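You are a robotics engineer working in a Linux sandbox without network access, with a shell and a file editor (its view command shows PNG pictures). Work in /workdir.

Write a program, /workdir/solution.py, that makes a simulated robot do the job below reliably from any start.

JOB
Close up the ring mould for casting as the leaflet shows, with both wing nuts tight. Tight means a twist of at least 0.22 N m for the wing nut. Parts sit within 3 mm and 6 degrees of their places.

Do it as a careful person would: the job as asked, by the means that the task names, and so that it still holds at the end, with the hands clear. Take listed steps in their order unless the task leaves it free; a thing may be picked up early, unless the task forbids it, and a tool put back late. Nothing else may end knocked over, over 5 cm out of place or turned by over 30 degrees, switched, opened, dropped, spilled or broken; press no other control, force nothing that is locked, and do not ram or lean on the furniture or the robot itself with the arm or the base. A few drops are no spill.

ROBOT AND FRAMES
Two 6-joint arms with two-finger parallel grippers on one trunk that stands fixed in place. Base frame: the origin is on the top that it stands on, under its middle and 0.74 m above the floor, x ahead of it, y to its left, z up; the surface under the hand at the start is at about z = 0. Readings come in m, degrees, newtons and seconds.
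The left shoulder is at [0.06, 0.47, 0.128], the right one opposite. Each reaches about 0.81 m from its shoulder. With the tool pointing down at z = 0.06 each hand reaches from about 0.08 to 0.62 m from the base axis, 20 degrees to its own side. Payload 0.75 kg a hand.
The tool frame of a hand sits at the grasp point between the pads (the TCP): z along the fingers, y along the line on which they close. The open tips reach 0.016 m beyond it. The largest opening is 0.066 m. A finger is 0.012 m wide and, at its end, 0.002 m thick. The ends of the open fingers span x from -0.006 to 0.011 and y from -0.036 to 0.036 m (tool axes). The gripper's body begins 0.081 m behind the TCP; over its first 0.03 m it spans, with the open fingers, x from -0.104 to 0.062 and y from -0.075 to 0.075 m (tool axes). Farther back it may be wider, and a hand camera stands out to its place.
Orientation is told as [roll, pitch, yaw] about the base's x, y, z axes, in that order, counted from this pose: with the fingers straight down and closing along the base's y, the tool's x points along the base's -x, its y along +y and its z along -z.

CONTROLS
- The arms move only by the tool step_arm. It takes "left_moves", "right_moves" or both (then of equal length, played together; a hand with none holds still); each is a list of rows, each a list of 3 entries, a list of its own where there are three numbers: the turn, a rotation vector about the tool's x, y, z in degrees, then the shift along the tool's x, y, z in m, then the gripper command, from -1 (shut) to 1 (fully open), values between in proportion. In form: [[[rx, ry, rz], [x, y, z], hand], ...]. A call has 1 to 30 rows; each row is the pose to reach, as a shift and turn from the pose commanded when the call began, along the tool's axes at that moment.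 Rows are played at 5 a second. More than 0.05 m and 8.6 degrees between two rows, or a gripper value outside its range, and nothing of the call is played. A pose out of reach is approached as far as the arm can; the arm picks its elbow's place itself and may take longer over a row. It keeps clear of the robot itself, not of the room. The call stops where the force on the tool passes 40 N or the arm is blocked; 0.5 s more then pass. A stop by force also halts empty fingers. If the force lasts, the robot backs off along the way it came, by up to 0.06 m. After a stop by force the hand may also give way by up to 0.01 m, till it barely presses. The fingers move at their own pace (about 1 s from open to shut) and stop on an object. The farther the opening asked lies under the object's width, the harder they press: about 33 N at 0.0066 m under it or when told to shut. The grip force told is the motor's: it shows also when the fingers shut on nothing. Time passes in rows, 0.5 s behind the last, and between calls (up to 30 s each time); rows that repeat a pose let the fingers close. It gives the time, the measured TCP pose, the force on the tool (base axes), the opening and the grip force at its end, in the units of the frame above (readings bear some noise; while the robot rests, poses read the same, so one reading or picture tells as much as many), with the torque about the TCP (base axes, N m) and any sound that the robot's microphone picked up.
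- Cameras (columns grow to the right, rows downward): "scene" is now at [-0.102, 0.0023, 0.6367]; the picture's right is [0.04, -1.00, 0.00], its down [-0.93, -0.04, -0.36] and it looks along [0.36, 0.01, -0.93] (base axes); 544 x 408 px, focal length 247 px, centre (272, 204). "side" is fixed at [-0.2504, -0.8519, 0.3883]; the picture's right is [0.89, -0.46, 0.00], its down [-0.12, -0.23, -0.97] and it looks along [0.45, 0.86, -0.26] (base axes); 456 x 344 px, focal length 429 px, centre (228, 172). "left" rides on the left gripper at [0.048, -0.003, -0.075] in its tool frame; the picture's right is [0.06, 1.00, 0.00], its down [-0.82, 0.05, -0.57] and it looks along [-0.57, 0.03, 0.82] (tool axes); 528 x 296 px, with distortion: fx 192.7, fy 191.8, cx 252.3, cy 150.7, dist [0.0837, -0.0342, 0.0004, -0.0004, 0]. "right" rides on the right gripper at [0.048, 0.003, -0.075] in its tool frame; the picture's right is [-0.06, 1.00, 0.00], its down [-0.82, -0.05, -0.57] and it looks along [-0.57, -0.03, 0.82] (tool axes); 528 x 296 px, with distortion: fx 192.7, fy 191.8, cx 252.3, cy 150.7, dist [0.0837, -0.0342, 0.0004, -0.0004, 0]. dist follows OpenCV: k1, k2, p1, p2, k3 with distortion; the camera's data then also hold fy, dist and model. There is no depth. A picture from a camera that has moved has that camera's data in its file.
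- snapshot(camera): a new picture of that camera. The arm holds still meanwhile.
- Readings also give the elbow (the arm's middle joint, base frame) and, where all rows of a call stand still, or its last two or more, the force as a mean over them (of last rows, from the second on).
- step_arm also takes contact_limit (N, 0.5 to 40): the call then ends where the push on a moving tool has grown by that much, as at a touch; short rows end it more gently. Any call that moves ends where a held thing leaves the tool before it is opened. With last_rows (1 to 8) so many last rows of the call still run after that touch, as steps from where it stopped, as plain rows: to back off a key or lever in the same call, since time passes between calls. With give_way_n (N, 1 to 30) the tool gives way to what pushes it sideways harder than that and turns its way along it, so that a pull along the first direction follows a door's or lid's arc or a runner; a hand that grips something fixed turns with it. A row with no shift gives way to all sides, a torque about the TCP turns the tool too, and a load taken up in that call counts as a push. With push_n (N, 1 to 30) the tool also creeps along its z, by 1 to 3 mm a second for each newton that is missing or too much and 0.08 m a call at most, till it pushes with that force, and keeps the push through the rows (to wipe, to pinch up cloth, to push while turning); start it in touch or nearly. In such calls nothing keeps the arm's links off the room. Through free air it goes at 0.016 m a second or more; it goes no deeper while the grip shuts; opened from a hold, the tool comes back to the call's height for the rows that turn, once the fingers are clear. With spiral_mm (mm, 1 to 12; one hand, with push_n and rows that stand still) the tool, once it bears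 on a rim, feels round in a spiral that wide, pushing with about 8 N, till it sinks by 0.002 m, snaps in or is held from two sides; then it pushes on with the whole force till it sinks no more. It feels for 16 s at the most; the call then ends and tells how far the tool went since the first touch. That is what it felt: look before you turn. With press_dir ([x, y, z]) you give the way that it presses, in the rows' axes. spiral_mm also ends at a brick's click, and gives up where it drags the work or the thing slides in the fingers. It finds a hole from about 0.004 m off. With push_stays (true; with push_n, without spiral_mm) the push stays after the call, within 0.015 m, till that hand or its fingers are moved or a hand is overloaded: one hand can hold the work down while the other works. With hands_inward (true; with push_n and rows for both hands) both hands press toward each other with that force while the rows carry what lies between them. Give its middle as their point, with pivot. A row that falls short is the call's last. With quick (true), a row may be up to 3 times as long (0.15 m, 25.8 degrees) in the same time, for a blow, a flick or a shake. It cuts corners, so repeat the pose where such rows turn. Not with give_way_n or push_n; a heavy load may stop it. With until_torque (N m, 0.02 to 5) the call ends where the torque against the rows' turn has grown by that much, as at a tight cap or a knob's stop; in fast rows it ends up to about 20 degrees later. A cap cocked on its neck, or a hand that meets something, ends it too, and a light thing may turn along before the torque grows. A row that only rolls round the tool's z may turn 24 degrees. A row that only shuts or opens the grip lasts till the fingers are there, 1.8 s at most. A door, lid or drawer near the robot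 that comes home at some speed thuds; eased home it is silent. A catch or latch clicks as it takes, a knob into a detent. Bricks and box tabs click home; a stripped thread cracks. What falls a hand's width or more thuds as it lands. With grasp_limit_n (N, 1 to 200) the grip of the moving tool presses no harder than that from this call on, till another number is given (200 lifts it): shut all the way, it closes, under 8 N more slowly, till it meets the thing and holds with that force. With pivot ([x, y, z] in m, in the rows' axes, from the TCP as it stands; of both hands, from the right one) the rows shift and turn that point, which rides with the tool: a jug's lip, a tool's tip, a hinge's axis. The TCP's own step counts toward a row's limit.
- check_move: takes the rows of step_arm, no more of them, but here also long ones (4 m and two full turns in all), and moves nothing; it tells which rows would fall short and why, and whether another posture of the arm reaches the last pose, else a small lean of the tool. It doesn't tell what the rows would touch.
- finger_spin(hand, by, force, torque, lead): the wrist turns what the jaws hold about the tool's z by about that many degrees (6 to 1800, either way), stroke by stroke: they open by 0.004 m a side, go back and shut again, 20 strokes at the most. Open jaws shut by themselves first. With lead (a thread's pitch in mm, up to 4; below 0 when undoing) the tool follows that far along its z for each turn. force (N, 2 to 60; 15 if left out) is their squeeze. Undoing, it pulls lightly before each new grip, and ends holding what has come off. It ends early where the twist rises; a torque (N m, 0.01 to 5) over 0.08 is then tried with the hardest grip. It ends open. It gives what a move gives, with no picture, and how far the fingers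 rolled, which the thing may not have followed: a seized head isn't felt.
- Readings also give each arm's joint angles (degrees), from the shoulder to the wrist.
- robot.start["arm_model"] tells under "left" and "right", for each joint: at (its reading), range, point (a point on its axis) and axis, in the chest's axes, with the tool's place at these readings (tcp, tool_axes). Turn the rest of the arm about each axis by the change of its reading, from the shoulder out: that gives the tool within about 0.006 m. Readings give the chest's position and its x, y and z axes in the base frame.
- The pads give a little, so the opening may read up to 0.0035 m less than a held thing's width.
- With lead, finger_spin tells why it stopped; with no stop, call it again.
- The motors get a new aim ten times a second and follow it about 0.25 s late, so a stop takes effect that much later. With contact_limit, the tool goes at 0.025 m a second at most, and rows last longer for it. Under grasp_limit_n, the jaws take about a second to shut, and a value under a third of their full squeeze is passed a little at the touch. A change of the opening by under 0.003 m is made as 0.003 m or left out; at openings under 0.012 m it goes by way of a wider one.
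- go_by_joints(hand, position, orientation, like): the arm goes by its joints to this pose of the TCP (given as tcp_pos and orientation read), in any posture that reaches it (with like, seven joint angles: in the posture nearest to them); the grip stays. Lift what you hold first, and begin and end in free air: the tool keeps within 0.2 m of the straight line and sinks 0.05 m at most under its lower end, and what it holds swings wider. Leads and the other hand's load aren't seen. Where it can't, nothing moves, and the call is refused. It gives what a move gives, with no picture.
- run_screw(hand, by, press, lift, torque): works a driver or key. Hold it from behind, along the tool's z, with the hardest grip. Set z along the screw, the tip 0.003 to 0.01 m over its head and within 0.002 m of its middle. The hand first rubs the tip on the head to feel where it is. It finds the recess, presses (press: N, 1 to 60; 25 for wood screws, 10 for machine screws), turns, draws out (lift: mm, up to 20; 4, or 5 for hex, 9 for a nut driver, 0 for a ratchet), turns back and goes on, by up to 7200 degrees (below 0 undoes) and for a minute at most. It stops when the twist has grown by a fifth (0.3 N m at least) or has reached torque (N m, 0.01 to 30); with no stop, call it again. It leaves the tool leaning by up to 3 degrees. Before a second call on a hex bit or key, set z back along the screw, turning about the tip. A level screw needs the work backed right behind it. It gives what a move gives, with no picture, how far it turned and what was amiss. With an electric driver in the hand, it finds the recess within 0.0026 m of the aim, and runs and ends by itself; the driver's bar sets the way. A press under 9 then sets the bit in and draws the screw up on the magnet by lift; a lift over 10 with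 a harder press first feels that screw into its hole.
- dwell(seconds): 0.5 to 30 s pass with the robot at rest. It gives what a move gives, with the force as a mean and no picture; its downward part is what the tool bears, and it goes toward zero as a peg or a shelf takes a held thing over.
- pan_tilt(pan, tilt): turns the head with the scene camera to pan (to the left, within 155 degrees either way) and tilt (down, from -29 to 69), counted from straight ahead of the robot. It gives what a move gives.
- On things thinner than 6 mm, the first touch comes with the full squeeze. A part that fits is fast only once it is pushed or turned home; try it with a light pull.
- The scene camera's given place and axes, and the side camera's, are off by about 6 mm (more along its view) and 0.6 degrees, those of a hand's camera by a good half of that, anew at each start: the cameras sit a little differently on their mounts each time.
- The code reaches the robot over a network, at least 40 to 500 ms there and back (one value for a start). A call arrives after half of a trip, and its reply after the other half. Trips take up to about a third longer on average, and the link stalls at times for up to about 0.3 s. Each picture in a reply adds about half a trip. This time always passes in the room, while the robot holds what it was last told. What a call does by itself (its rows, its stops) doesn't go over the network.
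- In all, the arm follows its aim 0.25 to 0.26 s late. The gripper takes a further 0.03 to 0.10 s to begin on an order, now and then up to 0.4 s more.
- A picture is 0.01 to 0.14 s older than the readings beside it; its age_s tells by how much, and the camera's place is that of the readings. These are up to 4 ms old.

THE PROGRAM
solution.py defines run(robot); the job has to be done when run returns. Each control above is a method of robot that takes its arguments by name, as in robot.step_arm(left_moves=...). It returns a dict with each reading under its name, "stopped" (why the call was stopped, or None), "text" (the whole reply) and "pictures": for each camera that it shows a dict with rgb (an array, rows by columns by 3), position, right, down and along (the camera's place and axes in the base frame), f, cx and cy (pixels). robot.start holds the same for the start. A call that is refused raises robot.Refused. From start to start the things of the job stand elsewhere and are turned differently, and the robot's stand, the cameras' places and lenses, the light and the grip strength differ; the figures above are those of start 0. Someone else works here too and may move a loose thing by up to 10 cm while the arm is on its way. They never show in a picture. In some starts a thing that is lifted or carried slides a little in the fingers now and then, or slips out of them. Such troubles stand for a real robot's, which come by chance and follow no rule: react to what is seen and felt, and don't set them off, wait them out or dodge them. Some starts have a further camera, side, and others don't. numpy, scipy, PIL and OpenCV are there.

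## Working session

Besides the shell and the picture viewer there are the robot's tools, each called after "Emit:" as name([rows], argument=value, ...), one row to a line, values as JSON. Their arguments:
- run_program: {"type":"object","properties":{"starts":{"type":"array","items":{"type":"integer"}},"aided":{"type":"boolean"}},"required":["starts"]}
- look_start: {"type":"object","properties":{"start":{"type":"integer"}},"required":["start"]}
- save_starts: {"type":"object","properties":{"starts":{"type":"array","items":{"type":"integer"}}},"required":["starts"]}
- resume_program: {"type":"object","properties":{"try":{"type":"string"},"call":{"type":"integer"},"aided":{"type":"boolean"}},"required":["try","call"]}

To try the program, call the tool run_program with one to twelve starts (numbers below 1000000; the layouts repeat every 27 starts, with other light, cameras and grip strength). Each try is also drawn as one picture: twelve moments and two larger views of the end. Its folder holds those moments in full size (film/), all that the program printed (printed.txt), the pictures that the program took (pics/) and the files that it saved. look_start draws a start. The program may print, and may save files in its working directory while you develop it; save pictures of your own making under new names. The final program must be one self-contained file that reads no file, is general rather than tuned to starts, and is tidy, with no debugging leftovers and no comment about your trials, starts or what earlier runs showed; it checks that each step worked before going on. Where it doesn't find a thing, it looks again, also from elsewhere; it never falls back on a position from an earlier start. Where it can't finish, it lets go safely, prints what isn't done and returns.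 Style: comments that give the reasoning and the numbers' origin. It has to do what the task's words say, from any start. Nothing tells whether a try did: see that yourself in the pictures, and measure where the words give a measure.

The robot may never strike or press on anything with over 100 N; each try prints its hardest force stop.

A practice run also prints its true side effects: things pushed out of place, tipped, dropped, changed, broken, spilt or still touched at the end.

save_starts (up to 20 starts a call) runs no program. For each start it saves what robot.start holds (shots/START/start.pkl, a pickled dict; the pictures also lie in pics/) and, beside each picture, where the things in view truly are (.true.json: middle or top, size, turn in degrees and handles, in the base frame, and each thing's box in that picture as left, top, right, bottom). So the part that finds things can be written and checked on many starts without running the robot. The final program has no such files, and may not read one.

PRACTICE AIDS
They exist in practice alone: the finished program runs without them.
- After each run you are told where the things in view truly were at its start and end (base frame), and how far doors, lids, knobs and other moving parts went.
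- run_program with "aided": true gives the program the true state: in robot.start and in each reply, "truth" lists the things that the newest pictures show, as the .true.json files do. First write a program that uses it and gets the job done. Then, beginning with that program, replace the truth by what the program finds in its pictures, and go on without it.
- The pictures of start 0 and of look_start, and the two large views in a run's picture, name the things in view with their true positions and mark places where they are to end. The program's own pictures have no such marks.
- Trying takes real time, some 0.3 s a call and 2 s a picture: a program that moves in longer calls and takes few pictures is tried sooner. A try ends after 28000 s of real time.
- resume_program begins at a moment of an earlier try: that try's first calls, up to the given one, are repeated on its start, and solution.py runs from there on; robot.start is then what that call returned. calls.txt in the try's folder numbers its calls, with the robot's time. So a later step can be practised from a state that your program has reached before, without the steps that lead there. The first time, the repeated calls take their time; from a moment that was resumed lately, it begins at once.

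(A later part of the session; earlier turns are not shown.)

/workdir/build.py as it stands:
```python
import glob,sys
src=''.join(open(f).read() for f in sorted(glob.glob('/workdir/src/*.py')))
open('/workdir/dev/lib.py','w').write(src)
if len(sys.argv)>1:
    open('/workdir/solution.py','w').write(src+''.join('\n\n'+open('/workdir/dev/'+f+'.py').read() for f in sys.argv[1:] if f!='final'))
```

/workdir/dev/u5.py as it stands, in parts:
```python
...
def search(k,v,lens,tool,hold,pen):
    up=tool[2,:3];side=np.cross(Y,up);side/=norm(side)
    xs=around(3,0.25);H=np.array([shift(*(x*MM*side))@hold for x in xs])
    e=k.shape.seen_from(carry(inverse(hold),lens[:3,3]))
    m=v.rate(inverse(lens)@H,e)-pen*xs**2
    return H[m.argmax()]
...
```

```bash
cd /workdir; cat src/10_geometry.py src/30_view.py src/40_chain.py
```

```text
# ---------------------------------------------------------------- rigid poses
# A pose is a 4 x 4 matrix. Lengths are in m; angles are in degrees unless they belong to a
# twist (rotation vector and shift, six numbers) or to a vector of joint angles.

MM = 1e-3
X, Y, Z = np.eye(3)
FINGERS_DOWN = np.diag([-1.0, 1.0, -1.0])  # the tool's axes at orientation [0, 0, 0]


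def pose(place=(0, 0, 0), axes=None):
    out = np.eye(4)
    out[:3, 3] = place
    if axes is not None:
        out[:3, :3] = axes
    return out


def shift(x=0.0, y=0.0, z=0.0):
    return pose((x, y, z))


def turn(axis, degrees):
    return pose(axes=cv2.Rodrigues(np.asarray(axis, float) * np.radians(degrees))[0])


def inverse(frame):
    return pose(-frame[:3, :3].T @ frame[:3, 3], frame[:3, :3].T)


def from_twist(twist):
    return pose(twist[3:], cv2.Rodrigues(np.array(twist[:3], float))[0])


def to_twist(frame):
    return np.r_[Rotation.from_matrix(frame[:3, :3]).as_rotvec(), frame[:3, 3]]


def adjoint(frame):
    """The matrix that carries a twist from this frame's axes and origin to its parent's."""
    axes = frame[:3, :3]
    return np.block([[axes, np.zeros((3, 3))], [np.cross(frame[:3, 3], axes.T).T, axes]])


def gap_between(start, end):
    """The turn and the shift that lead from one pose to another, in the base's axes."""
    return np.r_[Rotation.from_matrix(end[:3, :3] @ start[:3, :3].T).as_rotvec(), end[:3, 3] - start[:3, 3]]


def nudged(frame, twist):
    """The pose turned about its own origin and shifted, both in the base's axes."""
    return pose(frame[:3, 3] + twist[3:], from_twist(twist)[:3, :3] @ frame[:3, :3])


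def carry(frame, points):
    return np.asarray(points, float) @ frame[:3, :3].T + frame[:3, 3]


def squared_up(axes):
    u, _, vt = np.linalg.svd(axes)
    return u @ vt


def hand_pose(place, yaw=0.0, pitch=0.0, roll=0.0):
    """A tool pose, leaning about its own y and x before it is yawed."""
    return pose(place, Rotation.from_euler("xyz", [roll, pitch, yaw], degrees=True).as_matrix() @ FINGERS_DOWN)


def heading(frame):
    return np.degrees(np.arctan2(frame[1, 0], frame[0, 0]))


def angle_between(a, b):
    return np.degrees(np.arctan2(norm(np.cross(a, b)), np.dot(a, b)))


def lattice(*axes):
    return np.stack(np.meshgrid(*axes, indexing="ij"), -1).reshape(-1, len(axes))


def around(reach, step):
    count = int(round(reach / step))
    return np.arange(-count, count + 1) * step


# ---------------------------------------------------------------- solids and their edges
# Every thing is a few boxes and cylinders. They tell which edges a camera can see, which pixels
# the thing covers and how far the hand is from it. An edge sample is a point and a direction.


def line(start, end, count, margin=0.08):
    start, end = np.asarray(start, float), np.asarray(end, float)
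    along = np.linspace(margin, 1 - margin, count)[:, None]
    return np.c_[start + (end - start) * along, np.tile((end - start) / norm(end - start), (count, 1))]


def circle(x, y, z, radius, count=20):
    """Edge samples of a level circle, given in mm."""
    a = np.arange(count) * 2 * np.pi / count
    return np.c_[(x + radius * np.cos(a)) * MM, (y + radius * np.sin(a)) * MM, np.full(count, z * MM),
                 -np.sin(a), np.cos(a), np.zeros(count)]


def rectangle(x, y, z, length, width, step=4.0):
    """Edge samples of a level rectangle, given in mm."""
    corners = np.array([(x + a * length / 2, y + b * width / 2, z) for a, b in ((-1, -1), (1, -1), (1, 1), (-1, 1))])
    return np.vstack([line(a * MM, b * MM, max(3, int(norm(b - a) / step)))
                      for a, b in zip(corners, np.roll(corners, -1, 0))])


def carry_edges(frame, edges):
    return np.c_[carry(frame, edges[:, :3]), edges[:, 3:] @ frame[:3, :3].T]


class Solid:
    """A box, or a cylinder along its z, by its middle's pose and its half sizes."""

    def __init__(self, frame, half, is_round):
        self.frame, self.half, self.is_round = frame, np.asarray(half, float), is_round

    def moved(self, frame):
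        return Solid(frame @ self.frame, self.half, self.is_round)

    def local(self, points):
        return (points - self.frame[:3, 3]) @ self.frame[:3, :3]

    def distance(self, points):
        """Signed distance of points from the surface."""
        p = np.abs(self.local(points))
        if self.is_round:
            out = np.stack([np.hypot(p[..., 0], p[..., 1]) - self.half[0], p[..., 2] - self.half[2]], -1)
        else:
            out = p - self.half
        return norm(np.maximum(out, 0), axis=-1) + np.minimum(out.max(-1), 0)

    def hides(self, points, eye, grow=-0.25 * MM):
        """Whether the solid, grown a little, lies between the eye and each point."""
        start = self.local(eye)
        way = self.local(points) - start
        way = np.where(np.abs(way) < 1e-9, 1e-9, way)
        half = self.half + grow
        low, high = (-half - start) / way, (half - start) / way
        enter, leave = np.minimum(low, high).max(1), np.maximum(low, high).min(1)
        if self.is_round:
            a, b = (way[:, :2] ** 2).sum(1), way[:, :2] @ start[:2]
            root = np.sqrt(np.maximum(b * b - a * (start[:2] @ start[:2] - half[0] ** 2), 0))
            enter, leave = np.maximum(enter, (-b - root) / a), np.minimum(leave, (-b + root) / a)
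        return np.maximum(enter, 0) < np.minimum(leave, 1)

    def flanks(self, eye, count=6):
        """The upright edges: a box's four corners, or a cylinder's two outlines as the eye sees them."""
        if self.is_round:
            x, y, _ = self.local(eye)
            spread = np.arccos(min(1.0, self.half[0] / max(np.hypot(x, y), 1e-9)))
            feet = [self.half[0] * np.array([np.cos(a), np.sin(a)]) for a in np.arctan2(y, x) + [-spread, spread]]
        else:
            feet = lattice([-1, 1], [-1, 1]) * self.half[:2]
        return carry_edges(self.frame, np.vstack([line([*f, -self.half[2]], [*f, self.half[2]], count, 0.15)
                                                  for f in feet]))


def block(x, y, length, width, bottom, top):
    """An upright box, given in mm."""
    middle, size = np.array([[x, y, (bottom + top) / 2], [length, width, top - bottom]]) * MM
    return Solid(pose(middle), size / 2, False)


def rod(x, y, radius, bottom, top):
    """An upright cylinder, given in mm."""
    middle, half = np.array([[x, y, (bottom + top) / 2], [radius, radius, (top - bottom) / 2]]) * MM
    return Solid(pose(middle), half, True)


def limb(start, end, radius):
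    """A cylinder between two points, longer by its radius at either end."""
    way = (end - start) / norm(end - start)
    axes = Rotation.align_vectors([way], [Z])[0].as_matrix()
    return Solid(pose((start + end) / 2, axes), [radius, radius, norm(end - start) / 2 + radius], True)


def skin(solids, step):
    """Points spread over the solids' surfaces."""
    clouds = []
    for solid in solids:
        points = lattice(*[np.linspace(-1, 1, int(2 * half / step) + 2) for half in solid.half])
        points = points[np.abs(points).max(1) == 1]
        if solid.is_round:
            points[:, :2] *= (np.abs(points[:, :2]).max(1) / np.maximum(np.hypot(*points[:, :2].T), 1e-9))[:, None]
        clouds.append(carry(solid.frame, points * solid.half))
    return np.vstack(clouds)


class Shape:
    """Solids, the sharp edges on them, and those solids whose flanks show as edges too."""

    def __init__(self, solids, edges, flanked=()):
        self.solids, self.edges, self.flanked = list(solids), np.vstack(edges), list(flanked)

    def moved(self, frame):
        return Shape([s.moved(frame) for s in self.solids], [carry_edges(frame, self.edges)],
                     [s.moved(frame) for s in self.flanked])

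    def __add__(self, other):
        return Shape(self.solids + other.solids, [self.edges, other.edges], self.flanked + other.flanked)

    def seen_from(self, eye):
        edges = np.vstack([self.edges] + [s.flanks(eye) for s in self.flanked])
        for solid in self.solids:
            edges = edges[~solid.hides(edges[:, :3], eye)]
        return edges


# ---------------------------------------------------------------- pictures

TWIST_STEPS = [from_twist(row * 1e-5) for row in np.eye(6)]  # for numerical derivatives


class View:
    """A picture with its lens and the camera's pose (x right, y down, z along the view)."""

    def __init__(self, picture):
        self.rgb = picture["rgb"].astype(np.float32)
        self.height, self.width = self.rgb.shape[:2]
        self.camera = pose(picture["position"], squared_up(np.c_[picture["right"], picture["down"], picture["along"]]))
        self.focal = np.array([picture["f"], picture.get("fy", picture["f"])])
        self.centre = np.array([picture["cx"], picture["cy"]])
        self.bend = np.array(picture.get("dist", np.zeros(5)), float)
        self.blind = np.zeros((self.height, self.width), np.float32)  # 1 where the robot is in the way
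        self._evidence = {}

    def project(self, points):
        """Pixels of points in the camera's frame."""
        depth = np.maximum(points[..., 2], 1e-3)
        x, y = points[..., 0] / depth, points[..., 1] / depth
        r2 = np.minimum(x * x + y * y, 2.6)  # beyond the picture's corners the polynomial folds back
        k1, k2, p1, p2, _ = self.bend
        scale = 1 + k1 * r2 + k2 * r2 * r2
        return np.stack([x * scale + 2 * p1 * x * y + p2 * (r2 + 2 * x * x),
                         y * scale + 2 * p2 * x * y + p1 * (r2 + 2 * y * y)], -1) * self.focal + self.centre

    def pixels(self, points):
        """Pixels of points in the base frame."""
        return self.project(carry(inverse(self.camera), points))

    def on_level(self, pixels, height):
        """Where the rays of these pixels meet a level plane."""
        pixels = np.asarray(pixels, float).reshape(-1, 2)
        rays = np.c_[(pixels - self.centre) / self.focal, np.ones(len(pixels))]
        for _ in range(10):
            rays[:, :2] += (pixels - self.project(rays)) / self.focal
        rays = rays @ self.camera[:3, :3].T
        return self.camera[:3, 3] + rays * ((height - self.camera[2, 3]) / rays[:, 2])[:, None]

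    def sample(self, pixels, image=None):
        """Interpolated values at an array (rows, columns, 2) of pixels."""
        return cv2.remap(self.rgb if image is None else image, pixels.astype(np.float32), None, cv2.INTER_LINEAR,
                         borderMode=cv2.BORDER_REPLICATE)

    def shows(self, pixels):
        """Whether the pixels lie in the picture and off the robot."""
        u, v = np.round(np.clip(pixels, -1e4, 1e4)).astype(int).T
        inside = (u > 2) & (u < self.width - 3) & (v > 2) & (v < self.height - 3)
        return (inside & (self.blind[np.clip(v, 0, self.height - 1), np.clip(u, 0, self.width - 1)] < 0.5)).T

    def evidence(self, spread):
        """For eight directions, how clearly (0 to 1) such an edge passes within `spread` pixels."""
        if spread not in self._evidence:
            smooth = cv2.GaussianBlur(self.rgb, (0, 0), 0.8)
            gx, gy = cv2.Sobel(smooth, -1, 1, 0) / 8, cv2.Sobel(smooth, -1, 0, 1) / 8
            xx, xy, yy = (gx * gx).sum(2), (gx * gy).sum(2), (gy * gy).sum(2)
            maps = []
            for a in np.arange(8) * np.pi / 8:
                c, s = np.cos(a), np.sin(a)
                across = np.sqrt(np.maximum(c * c * xx + 2 * c * s * xy + s * s * yy, 0))
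                along = np.sqrt(np.maximum(s * s * xx - 2 * c * s * xy + c * c * yy, 0))
                # The grain gives about 1.5 grey levels a pixel; a faint true edge about 6.
                slope = np.maximum(across - 1.5 * along - 1.5, 0)
                strength = (slope / (slope + 6)).astype(np.float32)
                if spread:
                    disc = cv2.getStructuringElement(cv2.MORPH_ELLIPSE, (2 * spread + 1,) * 2)
                    strength = cv2.GaussianBlur(cv2.dilate(strength, disc), (0, 0), spread / 2)
                maps.append(strength)
            self._evidence[spread] = np.array(maps, np.float16)
        return self._evidence[spread]

    def rate(self, frames, edges, spread=0, par=0.3):
        """How well the edges fit the picture at each of these poses in the camera's frame.

        Hidden samples count as `par`, which is taken off, so that they are neither gain nor loss.
        """
        marks = []
        for chunk in np.array_split(np.asarray(frames), 1 + len(frames) * len(edges) // 300000):
            turned = chunk[:, :3, :3].transpose(0, 2, 1)
            points, ways = edges[:, :3] @ turned + chunk[:, None, :3, 3], edges[:, 3:] @ turned
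            pixels = self.project(points)
            flat = ways[..., :2] * points[..., 2:] - points[..., :2] * ways[..., 2:]
            direction = np.round(np.arctan2(flat[..., 0], -flat[..., 1]) * 8 / np.pi).astype(int) % 8
            u = np.clip(np.round(pixels[..., 0]), 0, self.width - 1).astype(int)
            v = np.clip(np.round(pixels[..., 1]), 0, self.height - 1).astype(int)
            shown = self.shows(pixels) & (points[..., 2] > 0.02)
            marks.append(((self.evidence(spread)[direction, v, u].astype(float) - par) * shown).mean(1))
        return np.concatenate(marks)

    def trace(self, frame, edges, reach):
        """Looks across each edge sample, up to `reach` pixels, for the nearest clear step in colour.

        Returns the samples' points that found one, the steps' pixels and the directions across.
        """
        points = carry(frame, edges[:, :3])
        pixels = self.project(points)
        shown = self.shows(pixels) & (points[:, 2] > 0.02)
        edges, pixels = edges[shown], pixels[shown]
        if not len(edges):
            return np.zeros((0, 3)), np.zeros((0, 2)), np.zeros((0, 2))
        along = self.project(carry(frame, edges[:, :3] + 1e-4 * edges[:, 3:])) - pixels
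        along /= norm(along, axis=1)[:, None] + 1e-12
        across = np.c_[along[:, 1], -along[:, 0]]
        steps = np.arange(-reach - 2, reach + 2.01, 0.5)
        path = pixels[:, None] + steps[None, :, None] * across[:, None]
        profile = sum(self.sample(path + k * along[:, None]) for k in (-1, 0, 1)) / 3
        slope = 2 * norm(gaussian_filter1d(profile, 1.4, axis=1, order=1, mode="nearest"), axis=2)
        middle = slope[:, 1:-1]
        is_peak = (middle >= slope[:, :-2]) & (middle > slope[:, 2:]) & (np.abs(steps[1:-1]) <= reach)
        merit = is_peak * np.sqrt(middle) * np.exp(-0.5 * (steps[1:-1] / reach) ** 2)
        rows, best = np.arange(len(edges)), merit.argmax(1) + 1
        before, top, after = slope[rows, best - 1], slope[rows, best], slope[rows, best + 1]
        offset = steps[best] + 0.25 * (before - after) / np.minimum(before - 2 * top + after, -1e-6)
        found = (merit.max(1) > 0) & (top > 4)
        return edges[found, :3], (pixels + offset[:, None] * across)[found], across[found]


def leeway(tilt, spin, side, lift):
    """Covariance of a twist that may be off so far: about x and y, about z (degrees), along x and y, along z (mm)."""
    return np.diag(np.r_[np.radians([tilt, tilt, spin]), np.array([side, side, lift]) * MM] ** 2)


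def refine(sights, start, prior, covariance, reaches=(4, 3, 2, 2)):
    """Fits a pose to the edges in one or more pictures, holding it near `prior` as firmly as `covariance` says.

    Each sight is (view, camera's pose, edge samples), the camera in the same frame as the pose.
    Returns the pose, the information that the pictures gave on it and the share of samples that agree.
    """
    frame, stiffness = start, np.linalg.inv(covariance)
    for reach in reaches:
        traced = [(view, inverse(camera), *view.trace(inverse(camera) @ frame, edges, reach))
                  for view, camera, edges in sights]

        def misses(trial):
            return np.concatenate([((view.project(carry(back @ trial, points)) - pixels) * across).sum(1)
                                   for view, back, points, pixels, across in traced])

        for _ in range(3):
            miss = misses(frame)
            slopes = np.stack([(misses(frame @ step) - miss) / 1e-5 for step in TWIST_STEPS], 1)
            # A true edge lies within about half a pixel; Cauchy weights drop the others.
            weight = 4 / (1 + (miss / max(reach / 4, 0.4)) ** 2)
            information = slopes.T @ (slopes * weight[:, None])
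            pull = slopes.T @ (weight * miss) + stiffness @ to_twist(inverse(prior) @ frame)
            frame = frame @ from_twist(-np.linalg.solve(information + stiffness, pull))
    shown = sum(view.shows(view.project(carry(inverse(camera) @ frame, edges[:, :3]))).sum()
                for view, camera, edges in sights)
    return frame, information, (np.abs(misses(frame)) < 0.7).sum() / max(shown, 12)


class Fit(NamedTuple):
    frame: np.ndarray
    information: np.ndarray
    share: float  # of the edge samples in view that lie on an edge of the picture
    mark: float  # see View.rate


def locate(view, camera, shape, prior, covariance, trials, spread=2, keep=3, hiders=()):
    """Finds a shape's pose in one picture: rates the trial poses, refines the best few and takes the best.

    `hiders` are other solids that may stand in the way, in the same frame as camera and poses.
    """
    def edges_at(frame):
        edges = shape.seen_from(carry(inverse(frame), camera[:3, 3]))
        for solid in hiders:
            edges = edges[~solid.hides(carry(frame, edges[:, :3]), camera[:3, 3], 1.5 * MM)]
        return edges

    trials, back, fits = np.asarray(trials), inverse(camera), []
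    probes = edges_at(prior)
    if len(probes) < 6:
        return Fit(prior, np.zeros((6, 6)), 0.0, -1.0)
    seen = back @ trials
    marks = view.rate(seen, probes, spread)
    pixels = view.project(probes[::5, :3] @ seen[:, :3, :3].transpose(0, 2, 1) + seen[:, None, :3, 3])
    for _ in range(min(keep, len(trials))):
        best = trials[marks.argmax()]
        # The next trial has to differ from this one by some pixels.
        marks[norm(pixels - pixels[marks.argmax()], axis=2).mean(1) < 2 * spread] = -9
        edges = edges_at(best)
        if len(edges) >= 6:
            frame, information, share = refine([(view, camera, edges)], best, prior, covariance,
                                               (2 * spread, spread + 1, 2, 2))
            fits.append(Fit(frame, information, share, view.rate([back @ frame], edges)[0]))
    return max(fits, key=lambda fit: fit.mark, default=Fit(prior, np.zeros((6, 6)), 0.0, -1.0))


def trials_near(frame, covariance, count):
    """Poses drawn round this one, as far off as the covariance of its twist allows."""
    twists = np.random.default_rng(0).multivariate_normal(np.zeros(6), covariance, count, method="eigh")
    steps = np.tile(np.eye(4), (count, 1, 1))
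    steps[:, :3, :3], steps[:, :3, 3] = Rotation.from_rotvec(twists[:, :3]).as_matrix(), twists[:, 3:]
    steps[0] = np.eye(4)
    return frame @ steps


# ---------------------------------------------------------------- the arm's build


class Chain:
    """Six joints: azimuth, upper arm and elbow in one upright plane, then a wrist whose three axes meet.

    The angles are counted from the arm stretched out along x; the elbow is up and the wrist bends down.
    """

    AXES = np.array([Z, Y, Y, X, Y, X])
    TOOL = turn(Y, 90)  # from the last link, which points along its x, to the tool, which points along its z

    def __init__(self, model, chest):
        real = [0, 1, 3, 4, 5, 6]  # the model's third joint doesn't turn
        points = np.array(model["point"])[real] + chest
        tool = pose(np.add(model["tcp"], chest), squared_up(np.transpose(model["tool_axes"])))
        self.shoulder = points[1]
        self.upper, self.fore, self.hand = norm(np.diff([*points[[1, 2, 4]], tool[:3, 3]], axis=0), axis=1)
        angles = self.solve(tool)
        axes = [link[:3, :3] @ axis for link, axis in zip(self.links(angles), self.AXES)]
        sense = np.sign((axes * np.array(model["axis"])[real]).sum(1))
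        travel = np.radians(np.array(model["range"])[real] - np.array(model["at"])[real, None])
        self.low, self.high = np.sort(angles[:, None] + sense[:, None] * travel, axis=1).T
        self.low[[2, 4]] = np.radians(12)  # a straight elbow or wrist can't steer the tool

    def links(self, angles):
        """The frames of the six links, each at its joint, and of the tool."""
        frames = [pose(self.shoulder)]
        for axis, angle, length in zip(self.AXES, angles, (0, 0, self.upper, self.fore, 0, 0)):
            frames.append(frames[-1] @ from_twist(np.r_[axis * angle, length, 0, 0]))
        return frames[1:] + [frames[-1] @ shift(self.hand) @ self.TOOL]

    def tool(self, angles):
        return self.links(angles)[-1]

    def solve(self, tools):
        """The joint angles for a tool pose, or for an array of them; out of reach, the elbow is straight."""
        x, y, z = (tools[..., :3, 3] - self.hand * tools[..., :3, 2] - self.shoulder).T
        span = np.sqrt(x * x + y * y + z * z)
        azimuth = np.arctan2(y, x)
        elbow = np.arccos(np.clip((span ** 2 - self.upper ** 2 - self.fore ** 2) / (2 * self.upper * self.fore), -1, 1))
        upper = -np.arcsin(z / span) - np.arctan2(self.fore * np.sin(elbow), self.upper + self.fore * np.cos(elbow))
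        forearm = Rotation.from_euler("ZY", np.stack([azimuth, upper + elbow], -1))
        wrist = forearm.inv() * Rotation.from_matrix(tools[..., :3, :3] @ self.TOOL[:3, :3].T)
        return np.concatenate([np.stack([azimuth, upper, elbow], -1), wrist.as_euler("XYX")], -1)

    def room(self, angles):
        """How many degrees the joint nearest to its limit has left."""
        return np.degrees(np.minimum(angles - self.low, self.high - angles).min(-1))
```

```bash
cd /workdir; python3 build.py final; python3 - <<'E'
import ast,re,collections
s=open('/workdir/solution.py').read();t=ast.parse(s)
names=collections.Counter(re.findall(r'[A-Za-z_]\w*',s))
for n in ast.walk(t):
    if isinstance(n,(ast.FunctionDef,ast.ClassDef)) and names[n.name]<2: print('unused def',n.name)
    if isinstance(n,ast.Assign):
        for x in n.targets:
            for y in ast.walk(x):
                nm=getattr(y,'id',None) or getattr(y,'attr',None)
                if nm and names[nm]<2: print('unused',nm,n.lineno)
    if isinstance(n,(ast.Import,ast.ImportFrom)):
        for a in n.names:
            if names[a.asname or a.name]<2: print('unused import',a.name)
print(len(s.splitlines()),max(map(len,s.splitlines())))
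print([l for l in s.splitlines() if re.search(r'open\(|pickle|truth|debug|TODO|\btrial runs?\b|earlier run|start \d',l)])
E
python3 -m pyflakes solution.py 2>&1 | head
```

```text
unused def run
unused def __add__
2136 120
[]
python3.13: No module named pyflakes
```

Emit:
run_program(starts=[2709,2710,2714,2715,2716,2718], aided=false)

```text
start 2709: the program ran to its end; ended at 1057 s after 691 calls; force stops 0; side effects: none; picture: runs/043_start2709/film.png
truly, at the start (base frame, m): dowel pin middle [0.049, 0.141, 0.016], turned -43.0 degrees; dowel pin middle [0.195, 0.259, 0.016], turned 125.0 degrees; slot core middle [0.344, 0.189, 0.015], turned -122.0 degrees; slot core middle [0.169, 0.213, 0.015], turned -154.0 degrees; slot core middle [0.41, 0.278, 0.015], turned -152.0 degrees; slot core middle [0.353, 0.103, 0.015], turned 110.0 degrees; upper mould half middle [0.23, -0.233, 0.017], turned -126.0 degrees; pouring bush middle [0.262, 0.188, 0.02], turned 22.0 degrees; thick washer middle [0.049, 0.095, 0.003], turned -72.0 degrees; thick washer middle [0.341, -0.011, 0.003], turned 49.0 degrees; wing nut middle [0.112, -0.007, 0.011], turned -133.0 degrees; wing nut middle [-0.002, -0.138, 0.011], turned 137.0 degrees; mould leaflet middle [0.493, 0.011, 0.133], turned -87.0 degrees; dowel holder middle [0.256, 0.32, 0.008], turned -90.0 degrees; aluminium ingot middle [0.501, 0.395, 0.016], turned 3.0 degrees; aluminium ingot middle [0.496, 0.47, 0.016], turned -2.0 degrees
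truly, at the end (base frame, m): dowel pin middle [0.233, 0.129, 0.028], turned -131.0 degrees; dowel pin middle [0.159, -0.029, 0.028], turned -70.0 degrees; slot core middle [0.168, 0.085, 0.027], turned -90.0 degrees; slot core middle [0.224, 0.085, 0.027], turned 90.0 degrees; slot core middle [0.168, 0.015, 0.027], turned 90.0 degrees; slot core middle [0.224, 0.015, 0.027], turned -90.0 degrees; upper mould half middle [0.196, 0.051, 0.041], turned -90.0 degrees; pouring bush middle [0.196, 0.051, 0.064], turned -22.0 degrees; thick washer middle [0.196, 0.129, 0.038], turned 107.0 degrees; thick washer middle [0.196, -0.029, 0.038], turned -115.0 degrees; wing nut middle [0.196, 0.129, 0.051], turned 10.0 degrees; wing nut middle [0.196, -0.029, 0.052], turned 152.0 degrees; raw rectangle ring middle [0.26, -0.625, 0.025], turned -90.0 degrees; raw d-ring middle [0.303, -0.625, 0.027], turned -90.0 degrees; raw slider middle [0.217, -0.625, 0.026], turned -90.0 degrees; dowel holder middle [0.256, 0.32, 0.008], turned -90.0 degrees
The mould is closed and both wing nuts are tight.

start 2710: the program ran to its end; ended at 982 s after 590 calls; force stops 0; side effects: none; picture: runs/043_start2710/film.png
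truly, at the start (base frame, m): dowel pin middle [0.111, 0.188, 0.016], turned -47.0 degrees; dowel pin middle [0.156, 0.19, 0.016], turned 155.0 degrees; slot core middle [0.236, 0.12, 0.015], turned -162.0 degrees; slot core middle [0.283, 0.4, 0.015], turned -44.0 degrees; slot core middle [0.342, 0.293, 0.015], turned -93.0 degrees; slot core middle [0.063, 0.3, 0.015], turned 21.0 degrees; upper mould half middle [0.284, -0.378, 0.017], turned 74.0 degrees; pouring bush middle [0.339, 0.128, 0.02], turned 86.0 degrees; thick washer middle [0.296, -0.061, 0.003], turned -176.0 degrees; thick washer middle [0.304, 0.056, 0.003], turned -40.0 degrees; wing nut middle [0.09, -0.126, 0.011], turned -31.0 degrees; wing nut middle [0.09, -0.197, 0.011], turned -71.0 degrees; mould leaflet middle [0.494, -0.001, 0.133], turned -85.0 degrees; dowel holder middle [0.256, 0.27, 0.008], turned -90.0 degrees; aluminium ingot middle [0.501, 0.345, 0.016], turned 3.0 degrees; aluminium ingot middle [0.496, 0.42, 0.016], turned -2.0 degrees
truly, at the end (base frame, m): dowel pin middle [0.233, 0.079, 0.028], turned -26.0 degrees; slot core middle [0.224, 0.035, 0.027], turned -90.0 degrees; slot core middle [0.168, -0.035, 0.027], turned -90.0 degrees; slot core middle [0.168, 0.035, 0.027], turned -90.0 degrees; slot core middle [0.224, -0.035, 0.027], turned -90.0 degrees; upper mould half middle [0.195, 0.001, 0.041], turned -90.0 degrees; pouring bush middle [0.195, 0.0, 0.064], turned -67.0 degrees; thick washer middle [0.196, -0.078, 0.038], turned -176.0 degrees; thick washer middle [0.196, 0.079, 0.038], turned -42.0 degrees; wing nut middle [0.196, 0.079, 0.052], turned -22.0 degrees; wing nut middle [0.196, -0.079, 0.052], turned 155.0 degrees; raw rectangle ring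 middle [0.26, -0.675, 0.025], turned -90.0 degrees; raw d-ring middle [0.303, -0.675, 0.027], turned -90.0 degrees; raw slider middle [0.217, -0.675, 0.026], turned -90.0 degrees; dowel holder middle [0.256, 0.27, 0.008], turned -90.0 degrees; raw rectangle ring middle [0.174, -0.675, 0.025], turned -90.0 degrees
The mould is closed and both wing nuts are tight.

start 2714: the program ran to its end; ended at 1280 s after 632 calls; force stops 0; side effects: none; picture: runs/043_start2714/film.png
truly, at the start (base frame, m): dowel pin middle [0.383, 0.324, 0.016], turned -128.0 degrees; slot core middle [0.08, 0.216, 0.015], turned 140.0 degrees; slot core middle [0.29, 0.088, 0.015], turned 173.0 degrees; slot core middle [0.179, 0.126, 0.015], turned 8.0 degrees; slot core middle [0.028, 0.105, 0.015], turned -73.0 degrees; upper mould half middle [0.224, -0.353, 0.017], turned -88.0 degrees; pouring bush middle [0.085, -0.04, 0.02], turned -4.0 degrees; thick washer middle [0.319, 0.182, 0.003], turned 39.0 degrees; thick washer middle [0.009, -0.233, 0.003], turned 92.0 degrees; wing nut middle [0.299, -0.12, 0.011], turned -110.0 degrees; wing nut middle [0.242, -0.176, 0.011], turned 54.0 degrees; mould leaflet middle [0.468, 0.045, 0.133], turned -88.0 degrees; dowel holder middle [0.256, 0.27, 0.008], turned -90.0 degrees; aluminium ingot middle [0.501, 0.345, 0.016], turned 3.0 degrees; aluminium ingot middle [0.496, 0.42, 0.016], turned -2.0 degrees
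truly, at the end (base frame, m): dowel pin middle [0.159, -0.079, 0.028], turned 128.0 degrees; dowel pin middle [0.233, 0.079, 0.028], turned -20.0 degrees; slot core middle [0.224, 0.035, 0.027], turned -90.0 degrees; slot core middle [0.168, 0.035, 0.027], turned -90.0 degrees; slot core middle [0.168, -0.035, 0.027], turned 90.0 degrees; slot core middle [0.224, -0.035, 0.027], turned -90.0 degrees; upper mould half middle [0.196, 0.0, 0.041], turned 90.0 degrees; pouring bush middle [0.196, 0.0, 0.064], turned 161.0 degrees; thick washer middle [0.196, 0.078, 0.038], turned -141.0 degrees; thick washer middle [0.196, -0.079, 0.038], turned -88.0 degrees; wing nut middle [0.196, 0.079, 0.052], turned 156.0 degrees; wing nut middle [0.196, -0.079, 0.052], turned -31.0 degrees; raw rectangle ring middle [0.26, -0.675, 0.025], turned -90.0 degrees; raw d-ring middle [0.303, -0.675, 0.027], turned -90.0 degrees; raw slider middle [0.217, -0.675, 0.026], turned -90.0 degrees; dowel holder middle [0.256, 0.27, 0.008], turned -90.0 degrees
The mould is closed and both wing nuts are tight.

start 2715: the program ran to its end; ended at 985 s after 599 calls; force stops 0; side effects: none; picture: runs/043_start2715/film.png
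truly, at the start (base frame, m): dowel pin middle [0.206, 0.165, 0.016], turned 108.0 degrees; dowel pin middle [0.33, 0.358, 0.016], turned 99.0 degrees; slot core middle [0.361, 0.128, 0.015], turned -140.0 degrees; slot core middle [0.108, 0.19, 0.015], turned 19.0 degrees; slot core middle [0.156, 0.116, 0.015], turned -90.0 degrees; slot core middle [0.01, 0.178, 0.015], turned 165.0 degrees; upper mould half middle [0.234, -0.376, 0.017], turned -58.0 degrees; pouring bush middle [0.178, 0.328, 0.02], turned -58.0 degrees; thick washer middle [0.102, 0.034, 0.003], turned -127.0 degrees; thick washer middle [0.276, -0.181, 0.003], turned 91.0 degrees; wing nut middle [0.293, -0.085, 0.011], turned -48.0 degrees; wing nut middle [0.122, -0.206, 0.011], turned 133.0 degrees; mould leaflet middle [0.514, -0.007, 0.133], turned -91.0 degrees; dowel holder middle [0.256, 0.27, 0.008], turned -90.0 degrees; aluminium ingot middle [0.501, 0.345, 0.016], turned 3.0 degrees; aluminium ingot middle [0.496, 0.42, 0.016], turned -2.0 degrees
truly, at the end (base frame, m): dowel pin middle [0.159, -0.079, 0.028], turned -163.0 degrees; dowel pin middle [0.233, 0.079, 0.028], turned 114.0 degrees; slot core middle [0.168, 0.035, 0.027], turned -90.0 degrees; slot core middle [0.224, 0.035, 0.027], turned 90.0 degrees; slot core middle [0.224, -0.035, 0.027], turned -90.0 degrees; slot core middle [0.168, -0.035, 0.027], turned -90.0 degrees; upper mould half middle [0.197, 0.0, 0.041], turned 90.0 degrees; pouring bush middle [0.196, 0.0, 0.064], turned -43.0 degrees; thick washer middle [0.196, 0.08, 0.038], turned -96.0 degrees; thick washer middle [0.196, -0.079, 0.038], turned -74.0 degrees; wing nut middle [0.196, 0.079, 0.052], turned -27.0 degrees; wing nut middle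 [0.196, -0.079, 0.052], turned -31.0 degrees; raw rectangle ring middle [0.26, -0.675, 0.025], turned -90.0 degrees; raw d-ring middle [0.303, -0.675, 0.027], turned -90.0 degrees; raw slider middle [0.217, -0.675, 0.026], turned -90.0 degrees; dowel holder middle [0.256, 0.27, 0.008], turned -90.0 degrees
The mould is closed and both wing nuts are tight.

start 2716: the program ran to its end; ended at 1126 s after 556 calls; force stops 0; side effects: none; picture: runs/043_start2716/film.png
truly, at the start (base frame, m): dowel pin middle [0.197, 0.297, 0.016], turned 87.0 degrees; dowel pin middle [0.047, 0.095, 0.016], turned -13.0 degrees; slot core middle [0.333, 0.252, 0.015], turned -1.0 degrees; slot core middle [-0.002, 0.167, 0.015], turned 28.0 degrees; slot core middle [0.045, 0.264, 0.015], turned -33.0 degrees; slot core middle [0.348, 0.031, 0.015], turned -131.0 degrees; upper mould half middle [0.214, -0.262, 0.017], turned 115.0 degrees; pouring bush middle [0.338, -0.051, 0.02], turned -23.0 degrees; thick washer middle [0.338, 0.164, 0.003], turned 75.0 degrees; thick washer middle [0.098, 0.034, 0.003], turned -65.0 degrees; wing nut middle [0.333, -0.153, 0.011], turned 80.0 degrees; wing nut middle [0.278, -0.1, 0.011], turned -66.0 degrees; mould leaflet middle [0.513, -0.114, 0.133], turned -94.0 degrees; dowel holder middle [0.256, 0.27, 0.008], turned -90.0 degrees; aluminium ingot middle [0.501, 0.345, 0.016], turned 3.0 degrees; aluminium ingot middle [0.496, 0.42, 0.016], turned -2.0 degrees
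truly, at the end (base frame, m): dowel pin middle [0.233, 0.079, 0.028], turned 117.0 degrees; dowel pin middle [0.159, -0.079, 0.028], turned -12.0 degrees; slot core middle [0.224, 0.035, 0.027], turned 90.0 degrees; slot core middle [0.168, 0.035, 0.027], turned 91.0 degrees; slot core middle [0.224, -0.035, 0.027], turned -90.0 degrees; slot core middle [0.168, -0.035, 0.027], turned -90.0 degrees; upper mould half middle [0.196, 0.0, 0.041], turned 90.0 degrees; pouring bush middle [0.196, 0.0, 0.064], turned 8.0 degrees; thick washer middle [0.196, 0.08, 0.038], turned -75.0 degrees; thick washer middle [0.197, -0.079, 0.038], turned 161.0 degrees; wing nut middle [0.196, -0.079, 0.052], turned -25.0 degrees; wing nut middle [0.196, 0.079, 0.051], turned 158.0 degrees; raw rectangle ring middle [0.26, -0.675, 0.025], turned -90.0 degrees; raw d-ring middle [0.303, -0.675, 0.027], turned -90.0 degrees; raw slider middle [0.217, -0.675, 0.026], turned -90.0 degrees; dowel holder middle [0.256, 0.27, 0.008], turned -90.0 degrees
The mould is closed and both wing nuts are tight.

start 2718: the program ran to its end; ended at 1003 s after 563 calls; force stops 0; side effects: none; picture: runs/043_start2718/film.png
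truly, at the start (base frame, m): dowel pin middle [0.251, 0.398, 0.016], turned -72.0 degrees; dowel pin middle [0.277, -0.109, 0.016], turned 133.0 degrees; slot core middle [0.099, 0.207, 0.015], turned 164.0 degrees; slot core middle [0.286, -0.033, 0.015], turned 104.0 degrees; slot core middle [0.026, 0.234, 0.015], turned 12.0 degrees; slot core middle [0.152, 0.338, 0.015], turned -167.0 degrees; upper mould half middle [0.267, -0.269, 0.017], turned -63.0 degrees; pouring bush middle [0.168, 0.211, 0.02], turned -145.0 degrees; thick washer middle [0.103, 0.001, 0.003], turned -63.0 degrees; thick washer middle [0.091, -0.176, 0.003], turned 44.0 degrees; wing nut middle [0.318, 0.075, 0.011], turned 24.0 degrees; wing nut middle [0.023, -0.259, 0.011], turned 16.0 degrees; mould leaflet middle [0.487, 0.04, 0.133], turned -91.0 degrees; dowel holder middle [0.256, 0.27, 0.008], turned -90.0 degrees; aluminium ingot middle [0.501, 0.345, 0.016], turned 3.0 degrees; aluminium ingot middle [0.496, 0.42, 0.016], turned -2.0 degrees
truly, at the end (base frame, m): dowel pin middle [0.233, 0.079, 0.028], turned -11.0 degrees; dowel pin middle [0.159, -0.079, 0.028], turned -15.0 degrees; slot core middle [0.168, -0.035, 0.027], turned -90.0 degrees; slot core middle [0.168, 0.035, 0.027], turned -90.0 degrees; slot core middle [0.224, 0.035, 0.027], turned 90.0 degrees; slot core middle [0.224, -0.035, 0.027], turned 90.0 degrees; upper mould half middle [0.197, 0.0, 0.041], turned -90.0 degrees; pouring bush middle [0.197, 0.0, 0.064], turned 35.0 degrees; thick washer middle [0.196, 0.079, 0.038], turned -33.0 degrees; thick washer middle [0.197, -0.079, 0.038], turned 44.0 degrees; wing nut middle [0.196, 0.079, 0.052], turned 11.0 degrees; wing nut middle [0.196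, -0.079, 0.052], turned 152.0 degrees; raw rectangle ring middle [0.26, -0.675, 0.025], turned -90.0 degrees; raw d-ring middle [0.303, -0.675, 0.027], turned -90.0 degrees; raw slider middle [0.217, -0.675, 0.026], turned -90.0 degrees; dowel holder middle [0.256, 0.27, 0.008], turned -90.0 degrees
The mould is closed and both wing nuts are tight.
```

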